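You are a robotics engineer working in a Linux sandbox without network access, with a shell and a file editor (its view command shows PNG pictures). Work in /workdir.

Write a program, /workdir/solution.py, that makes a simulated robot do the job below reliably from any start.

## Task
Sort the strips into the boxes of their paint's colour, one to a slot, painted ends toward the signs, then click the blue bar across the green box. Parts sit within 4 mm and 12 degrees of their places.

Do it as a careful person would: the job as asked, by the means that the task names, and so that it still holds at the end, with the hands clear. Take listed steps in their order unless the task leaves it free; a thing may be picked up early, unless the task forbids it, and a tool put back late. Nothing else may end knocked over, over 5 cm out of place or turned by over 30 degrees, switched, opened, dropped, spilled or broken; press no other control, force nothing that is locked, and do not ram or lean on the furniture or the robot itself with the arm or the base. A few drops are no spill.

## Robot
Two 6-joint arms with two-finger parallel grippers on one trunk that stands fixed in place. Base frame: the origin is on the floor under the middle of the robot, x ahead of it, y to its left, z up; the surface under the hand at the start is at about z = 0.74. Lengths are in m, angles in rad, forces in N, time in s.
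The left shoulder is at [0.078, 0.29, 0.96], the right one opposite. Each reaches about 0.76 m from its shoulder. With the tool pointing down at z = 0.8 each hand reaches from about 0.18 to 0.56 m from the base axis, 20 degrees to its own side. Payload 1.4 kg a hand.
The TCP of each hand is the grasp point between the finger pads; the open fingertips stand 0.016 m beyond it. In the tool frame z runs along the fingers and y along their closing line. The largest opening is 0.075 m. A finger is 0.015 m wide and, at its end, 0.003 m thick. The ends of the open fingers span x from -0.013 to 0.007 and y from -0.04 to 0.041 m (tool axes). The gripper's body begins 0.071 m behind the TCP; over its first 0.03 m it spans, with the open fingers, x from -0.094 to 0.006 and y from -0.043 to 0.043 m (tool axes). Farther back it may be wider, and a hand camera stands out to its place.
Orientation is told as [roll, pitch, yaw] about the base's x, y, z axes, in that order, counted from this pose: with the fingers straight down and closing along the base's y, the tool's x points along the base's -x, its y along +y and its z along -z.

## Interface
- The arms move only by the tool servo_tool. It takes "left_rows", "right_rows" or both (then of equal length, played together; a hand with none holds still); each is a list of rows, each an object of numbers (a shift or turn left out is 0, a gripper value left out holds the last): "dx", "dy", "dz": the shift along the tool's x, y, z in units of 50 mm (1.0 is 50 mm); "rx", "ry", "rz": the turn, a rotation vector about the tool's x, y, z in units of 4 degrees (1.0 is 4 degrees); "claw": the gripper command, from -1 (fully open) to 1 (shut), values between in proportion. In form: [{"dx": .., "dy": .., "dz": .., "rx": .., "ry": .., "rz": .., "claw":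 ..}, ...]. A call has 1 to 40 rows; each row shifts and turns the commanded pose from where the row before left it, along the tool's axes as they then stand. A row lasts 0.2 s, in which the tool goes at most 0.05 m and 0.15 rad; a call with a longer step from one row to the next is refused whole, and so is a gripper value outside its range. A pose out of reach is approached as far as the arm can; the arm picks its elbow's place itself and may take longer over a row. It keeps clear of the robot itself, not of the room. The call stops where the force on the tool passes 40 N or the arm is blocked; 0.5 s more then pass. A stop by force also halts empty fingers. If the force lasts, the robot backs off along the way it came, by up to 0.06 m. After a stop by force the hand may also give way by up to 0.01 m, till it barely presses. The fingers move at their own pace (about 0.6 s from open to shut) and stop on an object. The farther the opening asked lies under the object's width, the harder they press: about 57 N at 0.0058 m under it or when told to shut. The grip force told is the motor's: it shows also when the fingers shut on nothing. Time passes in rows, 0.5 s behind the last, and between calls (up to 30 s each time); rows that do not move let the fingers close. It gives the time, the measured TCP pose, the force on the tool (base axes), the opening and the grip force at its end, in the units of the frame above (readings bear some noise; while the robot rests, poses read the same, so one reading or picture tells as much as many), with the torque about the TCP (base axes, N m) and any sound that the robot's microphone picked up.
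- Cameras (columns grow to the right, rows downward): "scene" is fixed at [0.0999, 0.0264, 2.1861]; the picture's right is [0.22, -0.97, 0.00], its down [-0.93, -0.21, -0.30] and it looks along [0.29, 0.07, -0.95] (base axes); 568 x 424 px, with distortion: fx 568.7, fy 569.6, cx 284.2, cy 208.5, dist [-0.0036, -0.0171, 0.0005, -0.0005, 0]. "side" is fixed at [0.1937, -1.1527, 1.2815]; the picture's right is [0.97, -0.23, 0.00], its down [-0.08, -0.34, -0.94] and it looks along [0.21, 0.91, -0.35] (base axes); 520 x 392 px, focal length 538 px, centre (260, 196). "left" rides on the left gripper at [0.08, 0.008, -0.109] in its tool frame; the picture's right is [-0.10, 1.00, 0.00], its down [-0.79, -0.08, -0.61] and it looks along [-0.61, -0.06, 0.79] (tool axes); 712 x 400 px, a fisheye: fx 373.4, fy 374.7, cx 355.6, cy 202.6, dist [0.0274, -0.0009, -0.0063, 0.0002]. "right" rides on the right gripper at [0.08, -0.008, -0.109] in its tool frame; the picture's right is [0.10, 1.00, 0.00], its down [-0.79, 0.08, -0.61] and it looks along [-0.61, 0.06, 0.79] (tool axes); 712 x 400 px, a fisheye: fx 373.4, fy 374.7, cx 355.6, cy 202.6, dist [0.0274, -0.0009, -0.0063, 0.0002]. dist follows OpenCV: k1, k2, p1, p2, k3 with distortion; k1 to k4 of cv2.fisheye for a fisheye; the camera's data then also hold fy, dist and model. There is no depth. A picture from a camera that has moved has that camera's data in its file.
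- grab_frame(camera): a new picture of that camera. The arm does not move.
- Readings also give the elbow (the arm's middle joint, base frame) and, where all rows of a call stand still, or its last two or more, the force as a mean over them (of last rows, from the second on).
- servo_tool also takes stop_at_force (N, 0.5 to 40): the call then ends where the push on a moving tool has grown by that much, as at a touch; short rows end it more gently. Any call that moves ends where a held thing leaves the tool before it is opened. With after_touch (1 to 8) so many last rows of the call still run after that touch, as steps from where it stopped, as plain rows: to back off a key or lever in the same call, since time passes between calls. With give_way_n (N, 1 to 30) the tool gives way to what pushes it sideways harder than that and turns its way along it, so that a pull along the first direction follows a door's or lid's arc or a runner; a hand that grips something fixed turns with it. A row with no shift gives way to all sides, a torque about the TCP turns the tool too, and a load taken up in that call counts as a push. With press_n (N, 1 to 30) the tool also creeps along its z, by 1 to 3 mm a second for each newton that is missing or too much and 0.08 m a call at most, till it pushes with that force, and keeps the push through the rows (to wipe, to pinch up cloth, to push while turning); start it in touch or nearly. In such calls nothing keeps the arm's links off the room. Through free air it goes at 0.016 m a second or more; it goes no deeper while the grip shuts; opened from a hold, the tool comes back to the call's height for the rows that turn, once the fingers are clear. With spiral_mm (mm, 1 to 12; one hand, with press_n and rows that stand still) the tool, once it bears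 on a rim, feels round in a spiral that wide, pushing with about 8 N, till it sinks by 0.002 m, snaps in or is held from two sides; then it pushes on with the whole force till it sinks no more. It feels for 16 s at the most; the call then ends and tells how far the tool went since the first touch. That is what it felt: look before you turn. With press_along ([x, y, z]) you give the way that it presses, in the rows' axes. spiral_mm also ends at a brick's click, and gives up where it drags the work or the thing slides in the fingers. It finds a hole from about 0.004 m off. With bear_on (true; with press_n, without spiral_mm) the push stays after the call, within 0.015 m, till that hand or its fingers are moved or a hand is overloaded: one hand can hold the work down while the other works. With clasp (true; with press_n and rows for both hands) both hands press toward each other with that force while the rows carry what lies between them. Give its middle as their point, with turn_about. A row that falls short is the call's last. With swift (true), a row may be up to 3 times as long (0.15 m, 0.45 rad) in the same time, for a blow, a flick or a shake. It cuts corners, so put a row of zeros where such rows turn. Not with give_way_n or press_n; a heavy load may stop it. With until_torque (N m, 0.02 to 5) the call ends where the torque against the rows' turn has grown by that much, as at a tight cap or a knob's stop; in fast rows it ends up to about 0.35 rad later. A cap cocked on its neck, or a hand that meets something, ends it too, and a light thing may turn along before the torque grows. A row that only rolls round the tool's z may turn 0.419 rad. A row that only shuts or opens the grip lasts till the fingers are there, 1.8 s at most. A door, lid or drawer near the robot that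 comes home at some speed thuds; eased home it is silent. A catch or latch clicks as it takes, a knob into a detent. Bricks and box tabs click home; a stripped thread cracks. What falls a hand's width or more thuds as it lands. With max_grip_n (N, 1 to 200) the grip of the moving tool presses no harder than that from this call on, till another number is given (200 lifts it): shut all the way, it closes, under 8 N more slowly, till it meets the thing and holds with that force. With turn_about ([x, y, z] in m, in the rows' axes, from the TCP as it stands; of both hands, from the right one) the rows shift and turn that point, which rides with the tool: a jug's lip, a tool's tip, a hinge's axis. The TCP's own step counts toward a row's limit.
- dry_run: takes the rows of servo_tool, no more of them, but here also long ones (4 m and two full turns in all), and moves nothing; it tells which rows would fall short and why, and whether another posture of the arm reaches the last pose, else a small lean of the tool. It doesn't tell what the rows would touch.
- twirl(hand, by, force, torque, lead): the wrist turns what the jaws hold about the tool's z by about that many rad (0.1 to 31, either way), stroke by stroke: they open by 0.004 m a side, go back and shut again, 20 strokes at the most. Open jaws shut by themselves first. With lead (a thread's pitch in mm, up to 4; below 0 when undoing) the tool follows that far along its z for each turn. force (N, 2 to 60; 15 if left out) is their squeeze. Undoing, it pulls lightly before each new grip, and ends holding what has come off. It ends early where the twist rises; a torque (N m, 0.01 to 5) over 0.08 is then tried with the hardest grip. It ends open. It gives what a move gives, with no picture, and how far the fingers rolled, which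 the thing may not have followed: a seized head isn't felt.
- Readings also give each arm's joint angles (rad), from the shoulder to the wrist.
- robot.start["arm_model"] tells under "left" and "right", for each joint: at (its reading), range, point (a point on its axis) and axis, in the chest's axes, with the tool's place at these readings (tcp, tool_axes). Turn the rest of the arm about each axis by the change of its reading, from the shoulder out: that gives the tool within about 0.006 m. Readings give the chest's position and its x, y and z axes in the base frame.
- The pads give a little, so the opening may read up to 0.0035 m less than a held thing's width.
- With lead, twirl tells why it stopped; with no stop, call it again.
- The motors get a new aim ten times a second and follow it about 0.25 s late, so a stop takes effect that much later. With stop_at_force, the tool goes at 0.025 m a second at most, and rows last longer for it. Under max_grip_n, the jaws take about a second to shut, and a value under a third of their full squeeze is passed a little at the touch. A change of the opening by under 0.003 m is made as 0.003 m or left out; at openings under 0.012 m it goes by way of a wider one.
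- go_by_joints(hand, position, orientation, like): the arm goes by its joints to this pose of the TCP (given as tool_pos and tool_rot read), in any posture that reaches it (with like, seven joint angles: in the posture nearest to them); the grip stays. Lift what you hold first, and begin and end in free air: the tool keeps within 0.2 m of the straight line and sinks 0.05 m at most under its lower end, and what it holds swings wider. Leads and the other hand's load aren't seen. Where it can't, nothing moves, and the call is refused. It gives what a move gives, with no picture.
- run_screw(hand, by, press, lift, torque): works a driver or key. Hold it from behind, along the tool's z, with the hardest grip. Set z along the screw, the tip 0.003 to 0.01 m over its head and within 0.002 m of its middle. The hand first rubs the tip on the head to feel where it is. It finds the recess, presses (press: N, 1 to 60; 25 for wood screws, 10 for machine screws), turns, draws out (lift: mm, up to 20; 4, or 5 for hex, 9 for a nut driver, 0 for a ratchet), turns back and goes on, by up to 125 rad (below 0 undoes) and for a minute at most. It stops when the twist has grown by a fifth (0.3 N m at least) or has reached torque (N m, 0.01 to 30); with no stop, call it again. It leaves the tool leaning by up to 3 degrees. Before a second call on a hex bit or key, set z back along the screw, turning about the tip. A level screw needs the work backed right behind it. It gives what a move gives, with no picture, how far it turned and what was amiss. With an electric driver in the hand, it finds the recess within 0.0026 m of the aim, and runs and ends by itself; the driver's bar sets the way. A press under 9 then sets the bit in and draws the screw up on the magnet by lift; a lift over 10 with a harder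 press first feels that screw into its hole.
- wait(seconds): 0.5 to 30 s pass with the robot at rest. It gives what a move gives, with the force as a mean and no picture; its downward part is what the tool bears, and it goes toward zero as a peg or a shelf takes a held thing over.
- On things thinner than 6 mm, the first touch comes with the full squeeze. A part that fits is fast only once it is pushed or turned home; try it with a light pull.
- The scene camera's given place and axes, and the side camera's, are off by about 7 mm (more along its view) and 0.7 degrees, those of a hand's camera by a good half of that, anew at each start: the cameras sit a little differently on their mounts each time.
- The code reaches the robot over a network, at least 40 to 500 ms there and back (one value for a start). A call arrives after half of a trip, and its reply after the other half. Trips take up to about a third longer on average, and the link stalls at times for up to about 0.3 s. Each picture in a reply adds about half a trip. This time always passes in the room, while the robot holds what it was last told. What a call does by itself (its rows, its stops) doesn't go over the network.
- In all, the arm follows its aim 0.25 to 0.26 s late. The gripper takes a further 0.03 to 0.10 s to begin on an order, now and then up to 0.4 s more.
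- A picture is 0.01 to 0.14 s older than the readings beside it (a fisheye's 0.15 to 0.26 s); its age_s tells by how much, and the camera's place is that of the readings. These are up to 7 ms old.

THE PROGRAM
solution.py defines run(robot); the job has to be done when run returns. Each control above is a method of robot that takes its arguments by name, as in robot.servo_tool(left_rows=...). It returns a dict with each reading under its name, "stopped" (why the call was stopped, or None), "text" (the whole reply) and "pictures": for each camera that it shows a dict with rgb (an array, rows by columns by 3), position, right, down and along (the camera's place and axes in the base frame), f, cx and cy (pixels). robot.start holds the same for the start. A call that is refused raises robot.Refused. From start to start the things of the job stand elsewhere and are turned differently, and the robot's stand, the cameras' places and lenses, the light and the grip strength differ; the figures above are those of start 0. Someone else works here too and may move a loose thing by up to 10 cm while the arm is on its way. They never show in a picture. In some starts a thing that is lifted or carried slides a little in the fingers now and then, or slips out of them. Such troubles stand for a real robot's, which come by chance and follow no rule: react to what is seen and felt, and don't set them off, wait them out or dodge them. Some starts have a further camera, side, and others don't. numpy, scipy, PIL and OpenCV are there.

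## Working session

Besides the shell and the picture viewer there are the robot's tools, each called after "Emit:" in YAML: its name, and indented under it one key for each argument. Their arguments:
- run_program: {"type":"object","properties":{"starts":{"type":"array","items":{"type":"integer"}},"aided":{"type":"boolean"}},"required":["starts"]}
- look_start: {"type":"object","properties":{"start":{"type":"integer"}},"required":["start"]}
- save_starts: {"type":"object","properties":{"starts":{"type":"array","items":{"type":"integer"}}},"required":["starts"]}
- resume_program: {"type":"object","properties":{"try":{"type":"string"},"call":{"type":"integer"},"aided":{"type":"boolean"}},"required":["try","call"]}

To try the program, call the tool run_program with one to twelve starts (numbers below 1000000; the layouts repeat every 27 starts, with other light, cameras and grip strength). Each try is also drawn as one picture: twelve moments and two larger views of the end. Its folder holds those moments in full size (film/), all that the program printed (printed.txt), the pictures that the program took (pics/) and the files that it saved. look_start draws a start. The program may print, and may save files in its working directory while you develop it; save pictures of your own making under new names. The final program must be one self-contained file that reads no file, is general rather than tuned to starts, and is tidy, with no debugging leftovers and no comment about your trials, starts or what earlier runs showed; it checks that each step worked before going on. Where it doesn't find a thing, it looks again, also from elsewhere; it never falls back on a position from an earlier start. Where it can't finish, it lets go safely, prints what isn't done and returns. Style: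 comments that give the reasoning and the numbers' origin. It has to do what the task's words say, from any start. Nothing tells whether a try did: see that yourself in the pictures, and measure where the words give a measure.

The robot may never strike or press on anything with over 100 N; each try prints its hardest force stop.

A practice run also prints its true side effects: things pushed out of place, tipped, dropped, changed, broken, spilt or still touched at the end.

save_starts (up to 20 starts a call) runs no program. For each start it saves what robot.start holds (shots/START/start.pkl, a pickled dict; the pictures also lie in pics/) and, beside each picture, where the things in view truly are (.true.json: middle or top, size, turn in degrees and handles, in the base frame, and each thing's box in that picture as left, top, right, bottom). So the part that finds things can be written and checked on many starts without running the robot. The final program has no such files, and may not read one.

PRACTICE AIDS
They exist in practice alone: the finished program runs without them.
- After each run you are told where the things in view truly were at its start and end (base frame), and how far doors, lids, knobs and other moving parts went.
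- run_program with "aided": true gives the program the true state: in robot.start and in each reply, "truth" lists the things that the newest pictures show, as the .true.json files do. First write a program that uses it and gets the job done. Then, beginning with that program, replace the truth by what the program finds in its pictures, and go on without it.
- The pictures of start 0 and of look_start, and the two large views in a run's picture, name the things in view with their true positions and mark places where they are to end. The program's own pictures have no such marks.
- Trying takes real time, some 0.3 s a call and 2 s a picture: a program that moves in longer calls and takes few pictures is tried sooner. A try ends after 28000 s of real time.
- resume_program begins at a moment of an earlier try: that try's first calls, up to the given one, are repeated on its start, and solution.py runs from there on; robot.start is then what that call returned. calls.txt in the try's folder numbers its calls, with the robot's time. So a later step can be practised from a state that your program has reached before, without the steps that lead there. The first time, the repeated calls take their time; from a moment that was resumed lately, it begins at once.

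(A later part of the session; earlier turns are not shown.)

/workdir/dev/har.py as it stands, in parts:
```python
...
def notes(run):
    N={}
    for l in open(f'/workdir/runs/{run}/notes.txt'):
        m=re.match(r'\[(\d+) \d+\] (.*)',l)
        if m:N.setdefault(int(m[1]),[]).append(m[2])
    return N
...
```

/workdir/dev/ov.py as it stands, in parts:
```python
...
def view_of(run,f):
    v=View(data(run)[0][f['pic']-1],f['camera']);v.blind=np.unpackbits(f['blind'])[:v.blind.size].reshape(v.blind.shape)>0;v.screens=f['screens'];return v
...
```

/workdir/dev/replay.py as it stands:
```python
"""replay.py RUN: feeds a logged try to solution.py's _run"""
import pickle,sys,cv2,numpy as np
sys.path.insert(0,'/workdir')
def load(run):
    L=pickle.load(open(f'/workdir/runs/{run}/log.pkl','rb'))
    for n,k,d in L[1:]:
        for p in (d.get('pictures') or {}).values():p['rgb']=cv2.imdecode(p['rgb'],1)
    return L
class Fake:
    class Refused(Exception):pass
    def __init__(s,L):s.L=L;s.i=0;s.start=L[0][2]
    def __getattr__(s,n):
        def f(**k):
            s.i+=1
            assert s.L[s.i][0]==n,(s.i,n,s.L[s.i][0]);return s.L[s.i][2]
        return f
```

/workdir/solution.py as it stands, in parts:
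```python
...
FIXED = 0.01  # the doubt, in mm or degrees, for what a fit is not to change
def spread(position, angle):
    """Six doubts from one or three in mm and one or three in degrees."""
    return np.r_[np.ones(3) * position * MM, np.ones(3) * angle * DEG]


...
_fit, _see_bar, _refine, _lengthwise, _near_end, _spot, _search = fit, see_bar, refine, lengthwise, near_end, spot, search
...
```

```bash
cd /workdir; cat dev/t50.py; cat src/b_vision.py
```

```text
import sys;sys.path+=['/workdir','/workdir/dev']
from ov import *
run=sys.argv[1];ims=[]
for a in sys.argv[2:]:
    pic,k=map(int,a.split(':'))
    f=[f for f in bar_fits(run) if f['pic']==pic][0];v=view_of(run,f);g=levelled(f['guess'],.756)
    d=spread([6,10,6],[FIXED,1.2,4]);sh=bar_shape(k)
    b1,s1=fit(v.only_blue(),sh,g,d);b,s2=refine(v,sh,b1,g,d,(3,2,2))
    im=draw(v,[],(200,0,480,330),2,f'{pic} {k} {s1:.2f} {s2:.2f} z{b[2,3]*1000:.0f}')
    c=Crossings(v,sh,b,2);o,t=c.nearest()
    for p,oo,tt,w in zip(c.pixels,o,t,c.weight):
        q=(p-(200,0)+.5)*2-.5;cv2.circle(im,(int(round(q[0])),int(round(q[1]))),1,(0,255,0) if abs(oo)<1 and tt>.6*w else (0,0,255),-1)
    ims.append(im)
sheet(ims,'/workdir/v/a.png',3,1)


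# ---------------------------------------------------------------------------------- pictures

# Hue (degrees) and saturation of each material, with room for the cameras' differences.
HUES = {"yellow": (38, 68, 0.55, 1), "green": (95, 165, 0.30, 1), "red": (-20, 9, 0.55, 1),
        "brown": (2, 32, 0.22, 0.65), "blue": (214, 240, 0.2, 1)}


class View:
    """A picture, its lens and the camera's pose."""

    def __init__(self, picture, camera=None):
        self.rgb = picture["rgb"]
        self.image = cv2.GaussianBlur(self.rgb.astype(np.float32), (0, 0), 0.5)  # against grain
        self.focal = np.array([picture["f"], picture.get("fy", picture["f"])])
        self.centre = np.array([picture["cx"], picture["cy"]])
        self.dist = np.array(picture.get("dist", [0.0] * 5))
        self.fisheye = picture.get("model") == "fisheye"
        if camera is None:
            axes = np.array([picture["right"], picture["down"], picture["along"]]).T
            camera = pose(Rotation.from_matrix(axes).as_matrix(), picture["position"])
        self.camera = camera
        self.blind = np.zeros(self.rgb.shape[:2], bool)  # where the hand itself is in the way
        self.screens = []  # the poses and blocks of other things that may be in the way

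    def project(self, points):
        """Pixels of points in the camera's frame, by OpenCV's lens models."""
        flat, depth, k = points[..., :2], points[..., 2:], self.dist
        if self.fisheye:
            radius = np.linalg.norm(flat, axis=-1, keepdims=True) + 1e-12
            angle = np.arctan2(radius, depth)
            flat = flat / radius * angle * np.polyval([*k[::-1], 1], angle ** 2)
        else:
            flat = flat / np.maximum(depth, 1e-3)
            # Capped, or the polynomial would fold points far outside back into the picture.
            square = np.minimum((flat ** 2).sum(-1, keepdims=True), 1.5)
            flat = flat * np.polyval([k[4], k[1], k[0], 1], square)
        return flat * self.focal + self.centre

    def pixels(self, frame, points):
        return self.project(carry(inverse(self.camera) @ frame, points))

    def shows(self, frame, points):
        """Which of the points lie in the picture and not behind the hand or a screen."""
        pixels = np.round(self.pixels(frame, points)).astype(int)
        limit = np.array(self.blind.shape[::-1]) - 4
        inside = ((pixels > 3) & (pixels < limit)).all(-1)
        ahead = carry(inverse(self.camera) @ frame, points)[..., 2] > 0.02
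        pixels = np.clip(pixels, 0, limit)
        shown = inside & ahead & ~self.blind[pixels[..., 1], pixels[..., 0]]
        for screen, blocks in self.screens:
            shown &= ~self.hides(screen, blocks, carry(inverse(screen) @ frame, points))
        return shown

    def hides(self, frame, blocks, points):
        """Which points lie behind the blocks (pairs of corners).  Both are given in this frame."""
        points = points[..., None, :]
        sight = (inverse(frame) @ self.camera)[:3, 3] - points + 1e-9
        low, high = (blocks[:, 0] - points) / sight, (blocks[:, 1] - points) / sight
        enter, leave = np.minimum(low, high).max(-1), np.maximum(low, high).min(-1)
        return ((enter < leave) & (leave > 0) & (enter < 1)).any(-1)

    def balanced(self):
        """The image without the colour cast that its greys show."""
        top = self.image.max(2)
        grey = (top - self.image.min(2) < 0.25 * top) & (top > 30) & (top < 200)
        cast = np.median(self.image[grey], 0) if grey.any() else np.ones(3)
        return (self.image * cast.mean() / cast).astype(np.float32)

    def colours(self):
        """Masks of the job's colours, and of thin things that are lighter than their ground."""
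        hue, rich, light = cv2.split(cv2.cvtColor(self.balanced() / 255, cv2.COLOR_RGB2HSV))
        hue = (hue + 60) % 360 - 60
        masks = {name: (hue > h0) & (hue < h1) & (rich > r0) & (rich <= r1) & (light > 0.07)
                 for name, (h0, h1, r0, r1) in HUES.items()}
        masks["light"] = self.image.max(2) > 1.2 * cv2.medianBlur(self.rgb.max(2), 21) + 6
        return {name: mask.astype(np.float32) for name, mask in masks.items()}

    def only_blue(self):
        """This view with all else blacked out, so that the bar's shadow makes no edge."""
        image, view = self.balanced(), copy(self)
        blueness = (image[..., 2] - image[..., :2].max(2)) / (image[..., 2] + 20)
        view.image = image * np.clip((blueness - 0.07) / 0.13, 0, 1)[..., None]
        return view

    def without_blue(self):
        """This view, blind to what the bar covers."""
        view = copy(self)
        view.blind = self.blind | (cv2.dilate(self.only_blue().image.max(2), np.ones((5, 5))) > 10)
        return view


def sample(image, pixels):
    """The image's values at a two-dimensional array of pixels."""
    pixels = pixels.astype(np.float32)
    return cv2.remap(image, pixels[..., 0], pixels[..., 1], cv2.INTER_LINEAR,
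                     borderMode=cv2.BORDER_REPLICATE)  # or the border would show as an edge


def spot(view, patches, height, yaws, area):
    """Find a level pattern of coloured patches: its pose, good to a centimetre, and its score.

    The picture is laid onto the floor plan of the area (x from, x to, y from, y to) in 3 mm cells.
    A patch is (colour, half length, y from, y to); the 20 mm around it count against it.
    """
    cell = 3
    x, y = np.mgrid[area[0]:area[1]:cell * MM, area[2]:area[3]:cell * MM]
    ground = np.stack([x, y, np.full_like(x, TABLE + height * MM)], -1)
    pixels, shown = view.pixels(BASE, ground), view.shows(BASE, ground)
    colours = view.colours()
    maps = [sample(colours[patch[0]], pixels) * shown for patch in patches]
    size = max(np.hypot(length, max(-y0, y1)) for _, length, y0, y1 in patches) // cell + 10
    u, v = np.mgrid[-size:size + 1, -size:size + 1] * cell
    best = (None, -np.inf)
    for yaw in yaws:
        along, aside = u * np.cos(yaw) + v * np.sin(yaw), v * np.cos(yaw) - u * np.sin(yaw)
        score = 0
        for ground_map, (_, length, y0, y1) in zip(maps, patches):
            outside = np.maximum.reduce([abs(along) - length, y0 - aside, aside - y1]) / cell
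            patch, around = np.clip(0.5 - outside, 0, 1), np.clip(7 - outside, 0, 1)
            kernel = (2 * patch - around) / patch.sum() / len(patches)
            score = score + cv2.filter2D(ground_map, -1, kernel, borderType=cv2.BORDER_CONSTANT)
        peak = np.unravel_index(np.argmax(score), score.shape)
        if score[peak] > best[1]:
            best = (shift(x[peak], y[peak], TABLE) @ turn(yaw=yaw), score[peak])
    return best


# ---------------------------------------------------------------------------------- edge fitting

class Shape:
    """Sample points along a thing's straight edges, and the blocks that can hide them."""

    def __init__(self):
        # A row holds a point, the edge's direction, the side that is lighter, and a weight.
        self.rows = np.zeros((0, 10))
        self.blocks = np.zeros((0, 2, 3))

    def edge(self, start, end, lighter=(0, 0, 0), weight=1.0, spacing=4.0):
        """Its points keep 0.8 mm off the corners, where two edges blur into each other."""
        start, way = np.array(start, float), np.subtract(end, start)
        length = np.linalg.norm(way)
        count = max(1, round(length / spacing))
        parts = 0.5 + ((np.arange(count) + 0.5) / count - 0.5) * max(0.5, 1 - 1.6 / length)
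        rest = np.tile([*way / length, *lighter, weight], (count, 1))
        self.rows = np.r_[self.rows, np.c_[(start + parts[:, None] * way) * MM, rest]]

    def face(self, x0, x1, y0, y1, z, sides="xXyY", lighter=1, **style):
        """Edges of a level face, which is lit from above; lighter=-1 if it is a hole in one.

        sides names those that count: x for the one at x0, X for the one at x1, and so on.
        """
        for side, start, end, inward in (("x", (x0, y0, z), (x0, y1, z), (lighter, 0, 0)),
                                         ("X", (x1, y0, z), (x1, y1, z), (-lighter, 0, 0)),
                                         ("y", (x0, y0, z), (x1, y0, z), (0, lighter, 0)),
                                         ("Y", (x0, y1, z), (x1, y1, z), (0, -lighter, 0))):
            if side in sides:
                self.edge(start, end, inward, **style)

    def block(self, x0, x1, y0, y1, z0, z1):
        """It is shrunk a little, so that it doesn't hide its own edges."""
        corners = np.array([[x0, y0, z0], [x1, y1, z1]]) + [[0.3], [-0.3]]
        self.blocks = np.r_[self.blocks, corners[None] * MM]

    def seen(self, view, frame):
        """The rows that the view can show with the thing at this pose."""
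        rows = self.rows[view.shows(frame, self.rows[:, :3])]
        return rows[~view.hides(frame, self.blocks, rows[:, :3])]


class Crossings:
    """The picture's edge strength on short lines across each visible sample point of a shape.

    The lines go reach pixels to either side, in steps of half a pixel.
    """

    def __init__(self, view, shape, frame, reach):
        rows = shape.seen(view, frame)
        if len(rows) < 8:  # too little in view: a weightless stand-in keeps the sums defined
            rows = shape.rows[:8] * np.r_[np.ones(9), 0]
        self.view, self.points, self.weight = view, rows[:, :3], rows[:, 9]
        self.pixels = view.pixels(frame, self.points)
        along = view.pixels(frame, self.points + 1e-4 * rows[:, 3:6]) - self.pixels
        along /= np.linalg.norm(along, axis=1, keepdims=True) + 1e-12
        self.normal = along[:, ::-1] * [-1, 1]
        lighter = np.sign(self.across(frame, self.points + 1e-4 * rows[:, 6:9]))
        steps = np.arange(-reach - 1, reach + 1.01, 0.5)
        line = self.pixels[:, None] + steps[:, None] * self.normal[:, None]
        colour = sum(sample(view.image, line + k * along[:, None]) for k in (-1.2, 0, 1.2)) / 3
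        light, white = colour.max(2), colour.min(2)
        slope = np.linalg.norm(colour[:, 4:] - colour[:, :-4], axis=2) / 2
        # Bare metal counts as lighter than paint if it is clearly whiter.
        wrong_way = (((light[:, 4:] - light[:, :-4]) * lighter[:, None] < 0)
                     & ((white[:, 4:] - white[:, :-4]) * lighter[:, None] < 12))
        self.steps = steps[2:-2]
        # Taken relative to the brightness there, so that edges in shade count as much.
        self.slope = np.where(wrong_way, 0.25, 1) * slope / (light.mean(1, keepdims=True) + 30)
        middle = self.slope[:, 1:-1]
        is_peak = (middle >= self.slope[:, :-2]) & (middle > self.slope[:, 2:])
        self.peaks = np.pad(middle * is_peak, ((0, 0), (1, 1)))

    def across(self, frame, points):
        """How far along their lines these points show, in pixels."""
        return ((self.view.pixels(frame, points) - self.pixels) * self.normal).sum(1)

    def gains(self, frame):
        """How far each point moves across its edge for a small step of the thing."""
        now = self.across(frame, self.points)
        gain = np.stack([(self.across(frame, self.points + 1e-5 * axis) - now) / 1e-5
                         for axis in np.eye(3)], 1)
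        return np.c_[gain, np.cross(self.points, gain)]

    def nearest(self):
        """For each point the offset of the best edge near it, and how much to trust that."""
        nearness = np.exp(-(self.steps / self.steps[-1]) ** 2)
        k = np.argmax(np.sqrt(self.peaks) * nearness, 1).clip(1, len(self.steps) - 2)
        i = np.arange(len(k))
        # The top of the parabola through three steps.
        before, at, after = (self.slope[i, k + j] for j in (-1, 0, 1))
        fraction = np.clip((before - after) / np.minimum(before - 2 * at + after, -1e-9), -1, 1)
        return self.steps[k] + fraction / 4, self.weight * clearness(self.peaks[i, k])

    def share(self, within=1.0):
        """The share of the points that have an edge within so many pixels."""
        offset, trust = self.nearest()
        return trust[abs(offset) < within].sum() / (self.weight.sum() + 1e-9)


def clearness(slope):
    """0 for the slope that grain gives, 1 for a plain edge."""
    return np.clip((slope - 0.015) / 0.05, 0, 1)


FIXED = 0.01  # the doubt, in mm or degrees, for what a fit is not to change


def spread(position, angle):
    """Six doubts from one or three in mm and one or three in degrees."""
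    return np.r_[np.ones(3) * position * MM, np.ones(3) * angle * DEG]


def fit(view, shape, guess, doubt):
    """The thing's pose near a guess, and the share of its edges that are found there.

    doubt holds how far the guess may be off, along and about the thing's axes.  Many poses within
    it climb toward the picture's edges, ever less blurred; the best one is then refined.
    """
    reach = 30
    cut = Crossings(view, shape, guess, reach)
    gains, stiffness = cut.gains(guess), np.diag(1 / doubt ** 2)
    pull = gains @ np.linalg.inv(gains.T * cut.weight @ gains + stiffness)
    steps = np.random.default_rng(0).normal(size=(150, 6)) * doubt
    steps[0] = 0

    def at(table):
        columns = np.round(2 * (steps @ gains.T + reach)).astype(int).clip(0, 4 * reach)
        return table[np.arange(len(gains)), columns] * cut.weight

    for blur in (3, 2, 1.2):
        smeared = gaussian_filter1d(clearness(cut.peaks), 2 * blur, axis=1, mode="constant")
        merit = np.log(5 * blur * smeared + 0.25)  # 0.25 bounds the cost of an edge not found
        uphill = np.gradient(merit, 0.5, axis=1) * blur ** 2
        for _ in range(8):
            steps = steps + 2 * at(uphill) @ pull
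    best = np.argmax(at(merit).sum(1) - ((steps / doubt) ** 2).sum(1) / 2)
    return refine(view, shape, guess @ from_step(steps[best]), guess, doubt)


def refine(view, shape, frame, guess, doubt, reaches=(5, 3, 2, 2)):
    """As fit, from a pose that is a few pixels off: least squares that discount stray edges."""
    stiffness = np.diag(0.3 / doubt ** 2)  # an edge is good to about half a pixel
    for reach in reaches:
        cut = Crossings(view, shape, frame, reach)
        offset, trust = cut.nearest()
        for _ in range(3):
            miss, gains = cut.across(frame, cut.points) - offset, cut.gains(frame)
            weighted = gains.T * trust / (1 + (4 * miss / reach) ** 2)
            strain = stiffness @ to_step(inverse(guess) @ frame)
            frame = frame @ from_step(-np.linalg.solve(weighted @ gains + stiffness,
                                                       weighted @ miss + strain))
    return frame, Crossings(view, shape, frame, 2).share()


def best_of(results):
    return max(results, key=lambda result: result[1])


def best_in_row(view, shape, result, slots=(-1, 1)):
    """Combs repeat with every slot, so a fit has to beat its neighbours."""
    return best_of([result] + [fit(view, shape, result[0] @ shift(y=count * PITCH * MM),
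                                   spread(3, 1)) for count in slots])


def search(view, shape, guess, enough):
    """As fit, for a guess that is centimetres and degrees off.  Ends at a share that is enough."""
    image = cv2.GaussianBlur(view.image, (0, 0), 1.4)
    dx, dy = cv2.Sobel(image, -1, 1, 0) / 8, cv2.Sobel(image, -1, 0, 1) / 8
    edges = np.stack([np.linalg.norm(dx * np.cos(a) + dy * np.sin(a), axis=2)
                      for a in np.arange(8) * np.pi / 8]) / (image.max(2) + 30)
    edges = np.minimum(edges, 0.06)  # all plain edges count alike
    edges -= 0.7 * edges.mean(0)  # clutter has edges in every direction
    best = (guess, 0)
    for x, y in product((0, -24, 24), (0, -24, 24)):
        found = best_of(sweep(view, shape, guess @ shift(x * MM, y * MM), edges, twist)
                        for twist in (-0.08, -0.04, 0, 0.04, 0.08))
        best = best_of([best, best_in_row(view, shape, found, (-2, -1, 1, 2))])
        if best[1] > enough:
            break
    return best


def sweep(view, shape, guess, edges, twist):
    """Turn the shape about the camera, and fit it where it meets the most edges.

    60 pixels each way are 9 degrees, half as much again as a hand's reading may be off.  edges
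    holds the picture's edge strength for eight directions.
    """
    cut = Crossings(view, shape, guess, 1)
    points, normal = carry(inverse(view.camera) @ guess, cut.points[::3]), cut.normal[::3]
    way = np.round(np.arctan2(normal[:, 1], normal[:, 0]) * 8 / np.pi).astype(int) % 8
    swings = np.mgrid[-60:61:3, -60:61:3].reshape(2, -1).T / view.focal[0]
    turns = Rotation.from_rotvec(np.c_[swings, np.full(len(swings), twist)]).as_matrix()
    pixels = view.project(points @ turns.transpose(0, 2, 1)).round().astype(int)
    pixels = pixels.clip(0, np.array(view.blind.shape[::-1]) - 1)
    best = np.argmax(edges[way, pixels[..., 1], pixels[..., 0]] @ cut.weight[::3])
    turned = view.camera @ pose(turns[best]) @ inverse(view.camera) @ guess
    return fit(view, shape, turned, spread(7, 1.5))
```

```bash
cd /workdir; cat dev/ov.py | head -40; cat > dev/t51.py <<'E'
import sys;sys.path+=['/workdir','/workdir/dev']
from ov import *
import glob,re,os
from solution import _see_bar
res=[]
for d in sorted(glob.glob('runs/02[3-8]_start*')+glob.glob('runs/03[6-8]_start*')):
    run=os.path.basename(d)
    if not os.path.exists(d+'/fits.pkl'): continue
    groups=[];kind=None
    for l in open(d+'/notes.txt'):
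        if '> take ' in l or '> drag' in l: groups.append([l.split()[3],[]])
        elif 'bar:see_lying' in l and groups: 
            p=int(l[1:].split()[0])
            if p not in groups[-1][1]: groups[-1][1].append(p)
    F=[f for f in pickle.load(open(d+'/fits.pkl','rb')) if 250<f['rows']<330]
    for kind,pics in groups:
        if not pics: continue
        rows=[]
        for p in pics:
            fs=[f for f in F if f['pic']==p]
            if not fs: continue
            v=view_of(run,fs[0]); dd=spread([3,5,2],[FIXED,0.6,2]); gs=[fs[0]['guess']]+[f['guess'] for f in fs[1:2]]
            rows.append([max(_see_bar(v,g,dd*(1+i),k)[1] for i,g in enumerate(gs)) for k in (0,90,-90,180)])
        if not rows: continue
        rows=np.array(rows); c=rows.cumsum(0); res.append((run,kind,pics,rows))
        print(run,kind,pics[0],len(rows),'%.2f'%rows[:,0].mean(),np.round(c[-1,1:]/c[-1,0],2),'worst prefix',np.round((c[:,1:]/c[:,:1]).max(0),2),flush=True)
pickle.dump(res,open('dev/votes.pkl','wb'))
E
timeout 560 python dev/t51.py > /tmp/votes.txt 2>&1; wc -l /tmp/votes.txt; grep '^02' /tmp/votes.txt | python -c "
import sys,re,numpy as np
L=sys.stdin.readlines()
A=np.array([[float(x) for x in re.findall(r'\d\.\d*',l.split('[',1)[1])] for l in L])
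print(len(A)); print(np.percentile(A,[50,90,97,100],axis=0))
for l,a in zip(L,A):
    if a.max()>0.8: print(l,end='')
"; grep '^03' /tmp/votes.txt | tail -45
```

```text
"""overlays of logged fits"""
import sys;sys.path+=['/workdir','/workdir/dev']
from replay import *;from tools import sheet
from solution import *
_C={}
def data(run):
    if run not in _C:
        L=load(run);_C[run]=([list(d['pictures'].values())[0] for n,k,d in L[1:] if d.get('pictures')],pickle.load(open(f'/workdir/runs/{run}/fits.pkl','rb')))
    return _C[run]
def view_of(run,f):
    v=View(data(run)[0][f['pic']-1],f['camera']);v.blind=np.unpackbits(f['blind'])[:v.blind.size].reshape(v.blind.shape)>0;v.screens=f['screens'];return v
def draw(v,items,box=None,s=2,label='',img=None):
    im=(255*(np.clip(v.rgb if img is None else img,0,255)[...,::-1]/255.)**.75).astype(np.uint8);box=box or (0,0,im.shape[1],im.shape[0])
    im=cv2.resize(im[box[1]:box[3],box[0]:box[2]],None,fx=s,fy=s,interpolation=cv2.INTER_CUBIC)
    for shape,frame,col in items:
        for p in v.pixels(frame,shape.seen(v,frame)[:,:3]):
            q=((p-box[:2]+.5)*s-.5);cv2.circle(im,(int(round(q[0])),int(round(q[1]))),1,col,-1)
    cv2.putText(im,label,(4,18),0,.6,(255,0,255),2);return im
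def bar_fits(run):return [f for f in data(run)[1] if f['rows']==len(bar_shape().rows)]
if __name__=='__main__':
    run=sys.argv[1];idx=[int(x) for x in sys.argv[2].split(',')];box=tuple(int(x) for x in sys.argv[4].split(',')) if len(sys.argv)>4 else None
    ims=[draw(view_of(run,f),[(bar_shape(),f['frame'],(0,255,255))],box,float(sys.argv[5]) if len(sys.argv)>5 else 2,f"{f['pic']} {f['share']:.2f}") for f in bar_fits(run) if f['pic'] in idx]
    sheet(ims,'/workdir/v/a.png',int(sys.argv[3]),1)
87 /tmp/votes.txt
036_start297 take 19 3 0.92 [0.46 0.6  0.64] worst prefix [0.49 0.61 0.64]
036_start297 take 24 3 0.92 [0.58 0.7  0.62] worst prefix [0.58 0.73 0.63]
036_start297 take 29 4 0.71 [0.73 1.16 0.81] worst prefix [0.73 1.17 0.81]
036_start311 take 19 5 0.87 [0.68 0.65 0.76] worst prefix [0.68 0.65 0.76]
036_start311 take 26 1 0.17 [1.71 1.18 0.65] worst prefix [1.71 1.18 0.65]
036_start311 take 28 5 0.86 [0.65 0.68 0.73] worst prefix [0.69 0.68 0.8 ]
036_start311 take 35 6 0.70 [0.77 1.04 0.55] worst prefix [0.79 1.08 0.55]
036_start311 take 43 3 0.65 [0.76 1.04 0.89] worst prefix [0.77 1.04 1.  ]
037_start297 take 19 3 0.90 [0.47 0.48 0.65] worst prefix [0.55 0.48 0.72]
037_start297 take 24 4 0.90 [0.64 0.71 0.64] worst prefix [0.64 0.73 0.65]
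037_start297 take 30 3 0.95 [0.61 0.49 0.6 ] worst prefix [0.62 0.56 0.61]
037_start297 take 35 2 0.99 [0.62 0.67 0.59] worst prefix [0.62 0.68 0.59]
037_start297 take 39 4 0.96 [0.62 0.48 0.65] worst prefix [0.62 0.48 0.65]
037_start297 take 45 2 0.98 [0.63 0.64 0.62] worst prefix [0.63 0.64 0.62]
037_start307 take 22 6 0.87 [0.55 0.56 0.7 ] worst prefix [0.55 0.58 0.7 ]
037_start307 take 30 2 0.96 [0.67 0.62 0.65] worst prefix [0.67 0.62 0.65]
037_start307 take 34 3 0.74 [1.13 0.68 0.88] worst prefix [1.19 0.73 0.88]
037_start307 take 39 2 0.76 [1.04 0.73 0.84] worst prefix [1.04 0.77 0.84]
037_start307 take 43 3 0.75 [1.1  0.69 0.9 ] worst prefix [1.19 0.69 0.9 ]
037_start307 take 48 5 0.75 [1.1  0.72 0.82] worst prefix [1.15 0.8  0.82]
037_start311 take 19 4 0.89 [0.68 0.63 0.73] worst prefix [0.69 0.63 0.74]
037_start311 take 25 2 0.89 [0.65 0.71 0.7 ] worst prefix [0.65 0.71 0.7 ]
037_start311 take 29 2 0.66 [0.73 1.16 0.91] worst prefix [0.8  1.25 0.91]
037_start311 take 33 4 0.67 [0.73 1.13 0.92] worst prefix [0.74 1.15 0.93]
037_start311 take 39 4 0.71 [0.78 1.07 0.86] worst prefix [0.86 1.07 0.86]
037_start311 take 45 3 0.66 [0.68 1.12 0.95] worst prefix [0.74 1.12 0.96]
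038_start297 take 19 3 0.90 [0.45 0.47 0.67] worst prefix [0.61 0.51 0.68]
038_start297 take 24 3 0.91 [0.63 0.71 0.66] worst prefix [0.63 0.72 0.66]
038_start297 take 29 3 0.84 [0.68 0.76 0.7 ] worst prefix [0.68 0.76 0.7 ]
038_start297 take 34 4 0.86 [0.68 0.62 0.7 ] worst prefix [0.68 0.62 0.78]
038_start297 take 40 5 0.98 [0.65 0.7  0.61] worst prefix [0.65 0.77 0.69]
038_start297 take 53 2 0.93 [0.59 0.7  0.63] worst prefix [0.59 0.7  0.63]
038_start297 take 57 4 0.74 [0.74 1.12 0.77] worst prefix [0.81 1.15 0.78]
038_start307 drag 22 1 0.68 [0.96 1.03 0.65] worst prefix [0.96 1.03 0.65]
038_start307 take 28 3 0.64 [0.84 1.18 0.85] worst prefix [0.87 1.19 0.97]
038_start307 take 32 5 0.58 [0.8  1.15 0.9 ] worst prefix [0.81 1.19 0.96]
038_start307 take 39 3 0.75 [0.8  1.08 0.8 ] worst prefix [0.8  1.19 0.8 ]
038_start307 take 44 4 0.92 [0.66 0.65 0.64] worst prefix [0.68 0.65 0.64]
038_start307 take 50 4 0.76 [1.06 0.72 0.85] worst prefix [1.06 0.73 0.85]
038_start311 take 19 4 0.90 [0.68 0.65 0.75] worst prefix [0.68 0.65 0.76]
038_start311 take 25 4 0.87 [0.69 0.71 0.71] worst prefix [0.69 0.71 0.71]
038_start311 take 31 2 0.71 [0.68 1.11 0.85] worst prefix [0.75 1.16 0.85]
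038_start311 take 35 5 0.83 [0.61 0.73 0.91] worst prefix [0.62 0.73 0.91]
038_start311 take 42 5 0.83 [0.59 0.78 0.95] worst prefix [0.59 0.78 0.96]
038_start311 take 49 4 0.74 [1.05 0.78 0.78] worst prefix [1.11 0.78 0.78]Traceback (most recent call last):
  File "<string>", line 4, in <module>
    A=np.array([[float(x) for x in re.findall(r'\d\.\d*',l.split('[',1)[1])] for l in L])
ValueError: setting an array element with a sequence. The requested array has an inhomogeneous shape after 1 dimensions. The detected shape was (40,) + inhomogeneous part.
```

```bash
cd /workdir; grep '^02' /tmp/votes.txt
```

```text
028_start407 take 160 5 0.91 [0.42 0.45 0.43] worst prefix [0.42 0.51 0.47]
028_start407 take 167 2 0.89 [0.51 0.62 0.71] worst prefix [0.51 0.62 0.71]
028_start414 take 158 1 0.00 [nan nan nan] worst prefix [nan nan nan]
028_start414 take 160 4 0.81 [0.68 0.66 0.48] worst prefix [0.68 0.66 0.48]
028_start414 take 165 3 0.93 [0.52 0.63 0.45] worst prefix [0.58 0.66 0.45]
028_start414 drag 174 2 0.94 [0.57 0.55 0.52] worst prefix [0.57 0.55 0.52]
028_start414 drag 177 2 0.97 [0.5  0.59 0.34] worst prefix [0.52 0.59 0.34]
028_start414 drag 180 2 0.79 [0.5  0.77 0.25] worst prefix [0.5  0.8  0.25]
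028_start414 drag 183 2 0.78 [0.53 0.7  0.66] worst prefix [0.53 0.82 0.69]
028_start414 take 186 3 0.72 [0.6  0.66 0.49] worst prefix [0.6  0.66 0.49]
028_start414 take 190 5 0.79 [0.56 0.61 0.48] worst prefix [0.63 0.73 0.57]
028_start414 drag 196 2 0.99 [0.5  0.61 0.36] worst prefix [0.51 0.61 0.43]
028_start414 drag 199 2 0.91 [0.57 0.66 0.34] worst prefix [0.59 0.71 0.34]
028_start414 drag 202 2 0.90 [0.56 0.66 0.31] worst prefix [0.56 0.66 0.31]
028_start414 drag 205 2 0.86 [0.41 0.73 0.55] worst prefix [0.42 0.73 0.56]
028_start414 drag 208 2 0.95 [0.62 0.6  0.42] worst prefix [0.64 0.6  0.42]
028_start414 take 211 5 0.88 [0.48 0.47 0.42] worst prefix [0.48 0.55 0.49]
028_start414 take 217 3 0.77 [0.73 0.67 0.76] worst prefix [0.73 0.67 0.82]
028_start426 take 153 4 0.89 [0.7  0.41 0.6 ] worst prefix [0.74 0.41 0.66]
028_start426 take 159 1 0.42 [0.95 1.05 1.04] worst prefix [0.95 1.05 1.04]
028_start426 take 161 2 0.31 [0.71 0.95 0.83] worst prefix [0.71 0.95 0.83]
028_start426 take 164 1 0.42 [0.88 1.22 0.76] worst prefix [0.88 1.22 0.76]
028_start426 take 166 1 0.42 [0.74 1.   1.05] worst prefix [0.74 1.   1.05]
028_start426 take 168 1 0.04 [ 8.02  8.92 10.75] worst prefix [ 8.02  8.92 10.75]
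028_start426 take 170 1 0.10 [3.24 4.39 2.46] worst prefix [3.24 4.39 2.46]
028_start426 take 172 1 0.07 [4.94 7.09 6.05] worst prefix [4.94 7.09 6.05]
028_start426 take 174 1 0.23 [1.32 1.93 1.43] worst prefix [1.32 1.93 1.43]
028_start426 take 176 1 0.03 [ 9.3  11.07 10.46] worst prefix [ 9.3  11.07 10.46]
028_start426 take 178 1 0.48 [0.78 0.87 0.86] worst prefix [0.78 0.87 0.86]
028_start426 take 180 1 0.07 [5.21 6.83 5.28] worst prefix [5.21 6.83 5.28]
028_start426 take 182 1 0.09 [4.01 0.13 3.67] worst prefix [4.01 0.13 3.67]
028_start426 take 184 1 0.04 [ 7.53 10.57  9.68] worst prefix [ 7.53 10.57  9.68]
028_start426 take 186 1 0.09 [7.81 5.58 4.59] worst prefix [7.81 5.58 4.59]
028_start426 take 188 2 0.36 [1.03 1.33 1.23] worst prefix [1.03 1.33 1.23]
028_start426 take 191 2 0.32 [1.7  1.64 1.22] worst prefix [1.7  1.64 1.22]
028_start426 take 194 1 0.41 [0.93 1.14 1.02] worst prefix [0.93 1.14 1.02]
028_start426 take 196 1 0.47 [0.79 0.02 0.94] worst prefix [0.79 0.02 0.94]
028_start426 take 198 1 0.52 [0.78 0.78 0.29] worst prefix [0.78 0.78 0.29]
028_start428 take 156 4 0.82 [0.49 0.47 0.53] worst prefix [0.57 0.56 0.55]
028_start428 take 162 2 0.83 [0.8  0.66 0.74] worst prefix [0.8  0.66 0.74]
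```

```bash
cd /workdir; cat dev/t35.py; python dev/t35.py 038_start307 18 24 | head -70
```

```text
import sys,glob,re;sys.path+=['/workdir','/workdir/dev']
from ov import *
run=sys.argv[1];p0,p1=int(sys.argv[2]),int(sys.argv[3])
line=[l for l in open(f'/workdir/runs/{run}/notes.txt') if 'calibrate' in l][-1]
off=np.array([float(x) for x in re.findall(r'-?\d+\.\d*',line.split('calibrate')[1])]).reshape(2,6)/1000
L=load(run);n=0
aim={}
for name in('left','right'):aim[name]=shift(*L[0][2][name+'_tool_pos'])@turn(*L[0][2][name+'_tool_rot'])@DOWN
for nm,k,d in L[1:]:
    if d.get('pictures'):
        n+=1
        if p0<=n<=p1:print('pic',n)
    for i,name in enumerate(('left','right')):
        if name+'_rows' in k:
            side=1-2*i
            for r in k[name+'_rows']:aim[name]=aim[name]@from_step(np.array([r[x] for x in('dx','dy','dz','rx','ry','rz')])*ROW_UNITS)
            rd=shift(*d[name+'_tool_pos'])@turn(*d[name+'_tool_rot'])@DOWN
            if d['stopped'] or 'out of reach' in d['text']:aim[name]=rd
            if p0<=n<p1:
                q,sp=joints_for(rd,side);qa=joints_for(aim[name],side)[0]
                print(len(k[name+'_rows']),'tip',(carry(tool_for(q+off[i],side),TIP)*1000).round(1),'aim',(carry(tool_for(qa+off[i],side),TIP)*1000).round(1),'F',np.round(d[name+'_force'],1),'q',q.round(2))
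pic 18
23 tip [695.6 -95.4 787.2] aim [696.7 -93.8 783.7] F [-6.2 -2.5  1.9] q [ 0.29  1.27  0.43  0.63  0.06 -0.28]
pic 19
4 tip [ 701.1 -100.7  780.3] aim [ 700.2 -101.8  775.5] F [-7.6 -2.1  0.8] q [ 0.29  1.3   0.4   0.63  0.05 -0.28]
pic 20
4 tip [ 696.9 -101.1  765.7] aim [ 698.8 -100.7  763.1] F [0.6 0.5 2.5] q [ 0.29  1.31  0.43  0.6   0.05 -0.28]
2 tip [699.6 -99.8 769.5] aim [697.5 -99.6 765.2] F [-7.7 -1.5  0.6] q [ 0.29  1.32  0.39  0.62  0.06 -0.28]
2 tip [703.1 -98.6 764.9] aim [698.1 -98.3 757.5] F [2.6 0.6 4.4] q [ 0.29  1.32  0.42  0.57  0.06 -0.28]
4 tip [701.  -99.1 764. ] aim [ 686.3 -102.4  747.9] F [-4.8 -1.6  4.6] q [ 0.29  1.33  0.4   0.59  0.06 -0.28]
4 tip [ 695.6 -118.5  760.6] aim [ 690.6 -122.7  754.1] F [2.3 1.5 1.6] q [ 0.25  1.28  0.5   0.56  0.1  -0.26]
4 tip [ 698.  -138.5  759.1] aim [ 690.7 -142.4  754.1] F [7.7 2.8 0.6] q [ 0.22  1.26  0.57  0.52  0.11 -0.24]
4 tip [ 698.2 -159.2  758.1] aim [ 690.7 -162.1  754.2] F [8.1 2.2 0.1] q [ 0.19  1.24  0.61  0.5   0.13 -0.21]
4 tip [ 697.5 -177.8  757.7] aim [ 690.8 -181.8  754.3] F [8.4 2.3 1.1] q [ 0.15  1.22  0.64  0.49  0.16 -0.18]
4 tip [ 696.9 -199.2  757.4] aim [ 690.8 -201.5  754.3] F [ 7.5  2.1 -0.3] q [ 0.12  1.21  0.66  0.49  0.18 -0.15]
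4 tip [ 696.5 -218.6  756.1] aim [ 690.8 -221.2  754.4] F [ 1.2  1.5 -0.3] q [ 0.08  1.2   0.67  0.49  0.21 -0.13]
4 tip [ 696.  -238.5  756. ] aim [ 690.  -240.9  754. ] F [ 6.8  1.2 -0.4] q [ 0.04  1.2   0.69  0.49  0.23 -0.1 ]
4 tip [ 689.3 -261.1  749.1] aim [ 687.8 -260.6  753.1] F [ 5.8  0.  -1.8] q [ 0.01  1.2   0.7   0.51  0.24 -0.07]
2 tip [ 691.9 -259.6  750.2] aim [ 690.5 -259.3  747.6] F [-4.4  0.4  1.3] q [ 0.01  1.2   0.68  0.52  0.24 -0.08]
2 tip [ 695.1 -259.2  763.8] aim [ 693.7 -259.3  769.1] F [ 0.3  0.4 -1.8] q [ 0.01  1.19  0.65  0.56  0.24 -0.08]
2 tip [ 702.5 -259.7  822.8] aim [ 695.7 -259.3  823.9] F [ 0.7  0.2 -1.7] q [ 0.01  1.14  0.53  0.71  0.24 -0.08]
20 tip [ 244.7 -460.6  966.8] aim [ 241.7 -461.9  966.8] F [ 0.6 -0.3 -0.9] q [-0.59  0.04  1.53  1.54  0.04  0.56]
pic 21
24 tip [701.  -68.1 786.8] aim [701.9 -67.9 784.5] F [-0.1  0.   1.7] q [ 0.29  1.21  0.64  0.38  0.09 -0.78]
pic 22
4 tip [705.5 -66.3 778.4] aim [708.  -66.3 778.3] F [-6.1 -2.1  0.8] q [ 0.3   1.25  0.61  0.37  0.08 -0.79]
pic 23
4 tip [704.2 -65.5 768.2] aim [704.4 -65.7 765.2] F [0.2 1.4 1.8] q [ 0.3   1.27  0.62  0.35  0.08 -0.79]
2 tip [706.1 -65.7 763.9] aim [703.7 -65.5 759.4] F [-1.7 -0.6  2.1] q [ 0.29  1.28  0.62  0.32  0.09 -0.79]
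4 tip [703.7 -67.2 762.6] aim [692.4 -73.6 747.5] F [-3.  -0.7  2.9] q [ 0.29  1.28  0.61  0.35  0.08 -0.79]
4 tip [709.6 -48.3 762.4] aim [698.8 -53.  746.2] F [-6.1 -3.3  5.2] q [ 0.32  1.35  0.47  0.41  0.06 -0.8 ]
4 tip [724.5 -33.  769.2] aim [704. -34. 746.] F [-0.4 -2.8  3.9] q [ 0.35  1.46  0.24  0.49  0.01 -0.82]
2 tip [724.8 -36.4 768.7] aim [726.1 -35.  770.1] F [-3.5 -2.1 -0.3] q [ 0.34  1.45  0.25  0.48  0.01 -0.82]
2 tip [728.  -34.8 789.8] aim [725.1 -35.7 787.3] F [-5.1 -2.4  1.3] q [ 0.34  1.42  0.24  0.51  0.01 -0.82]
1 tip [735.9 -33.3 842.7] aim [727.3 -35.3 832.2] F [-3.4 -2.2  2. ] q [ 0.34  1.38  0.17  0.58  0.01 -0.82]
24 tip [ 245.5 -459.1  962.5] aim [ 242.7 -458.5  963.5] F [ 2.3 -1.9  0. ] q [-0.6   0.03  1.55  1.51  0.05  0.56]
pic 24
```

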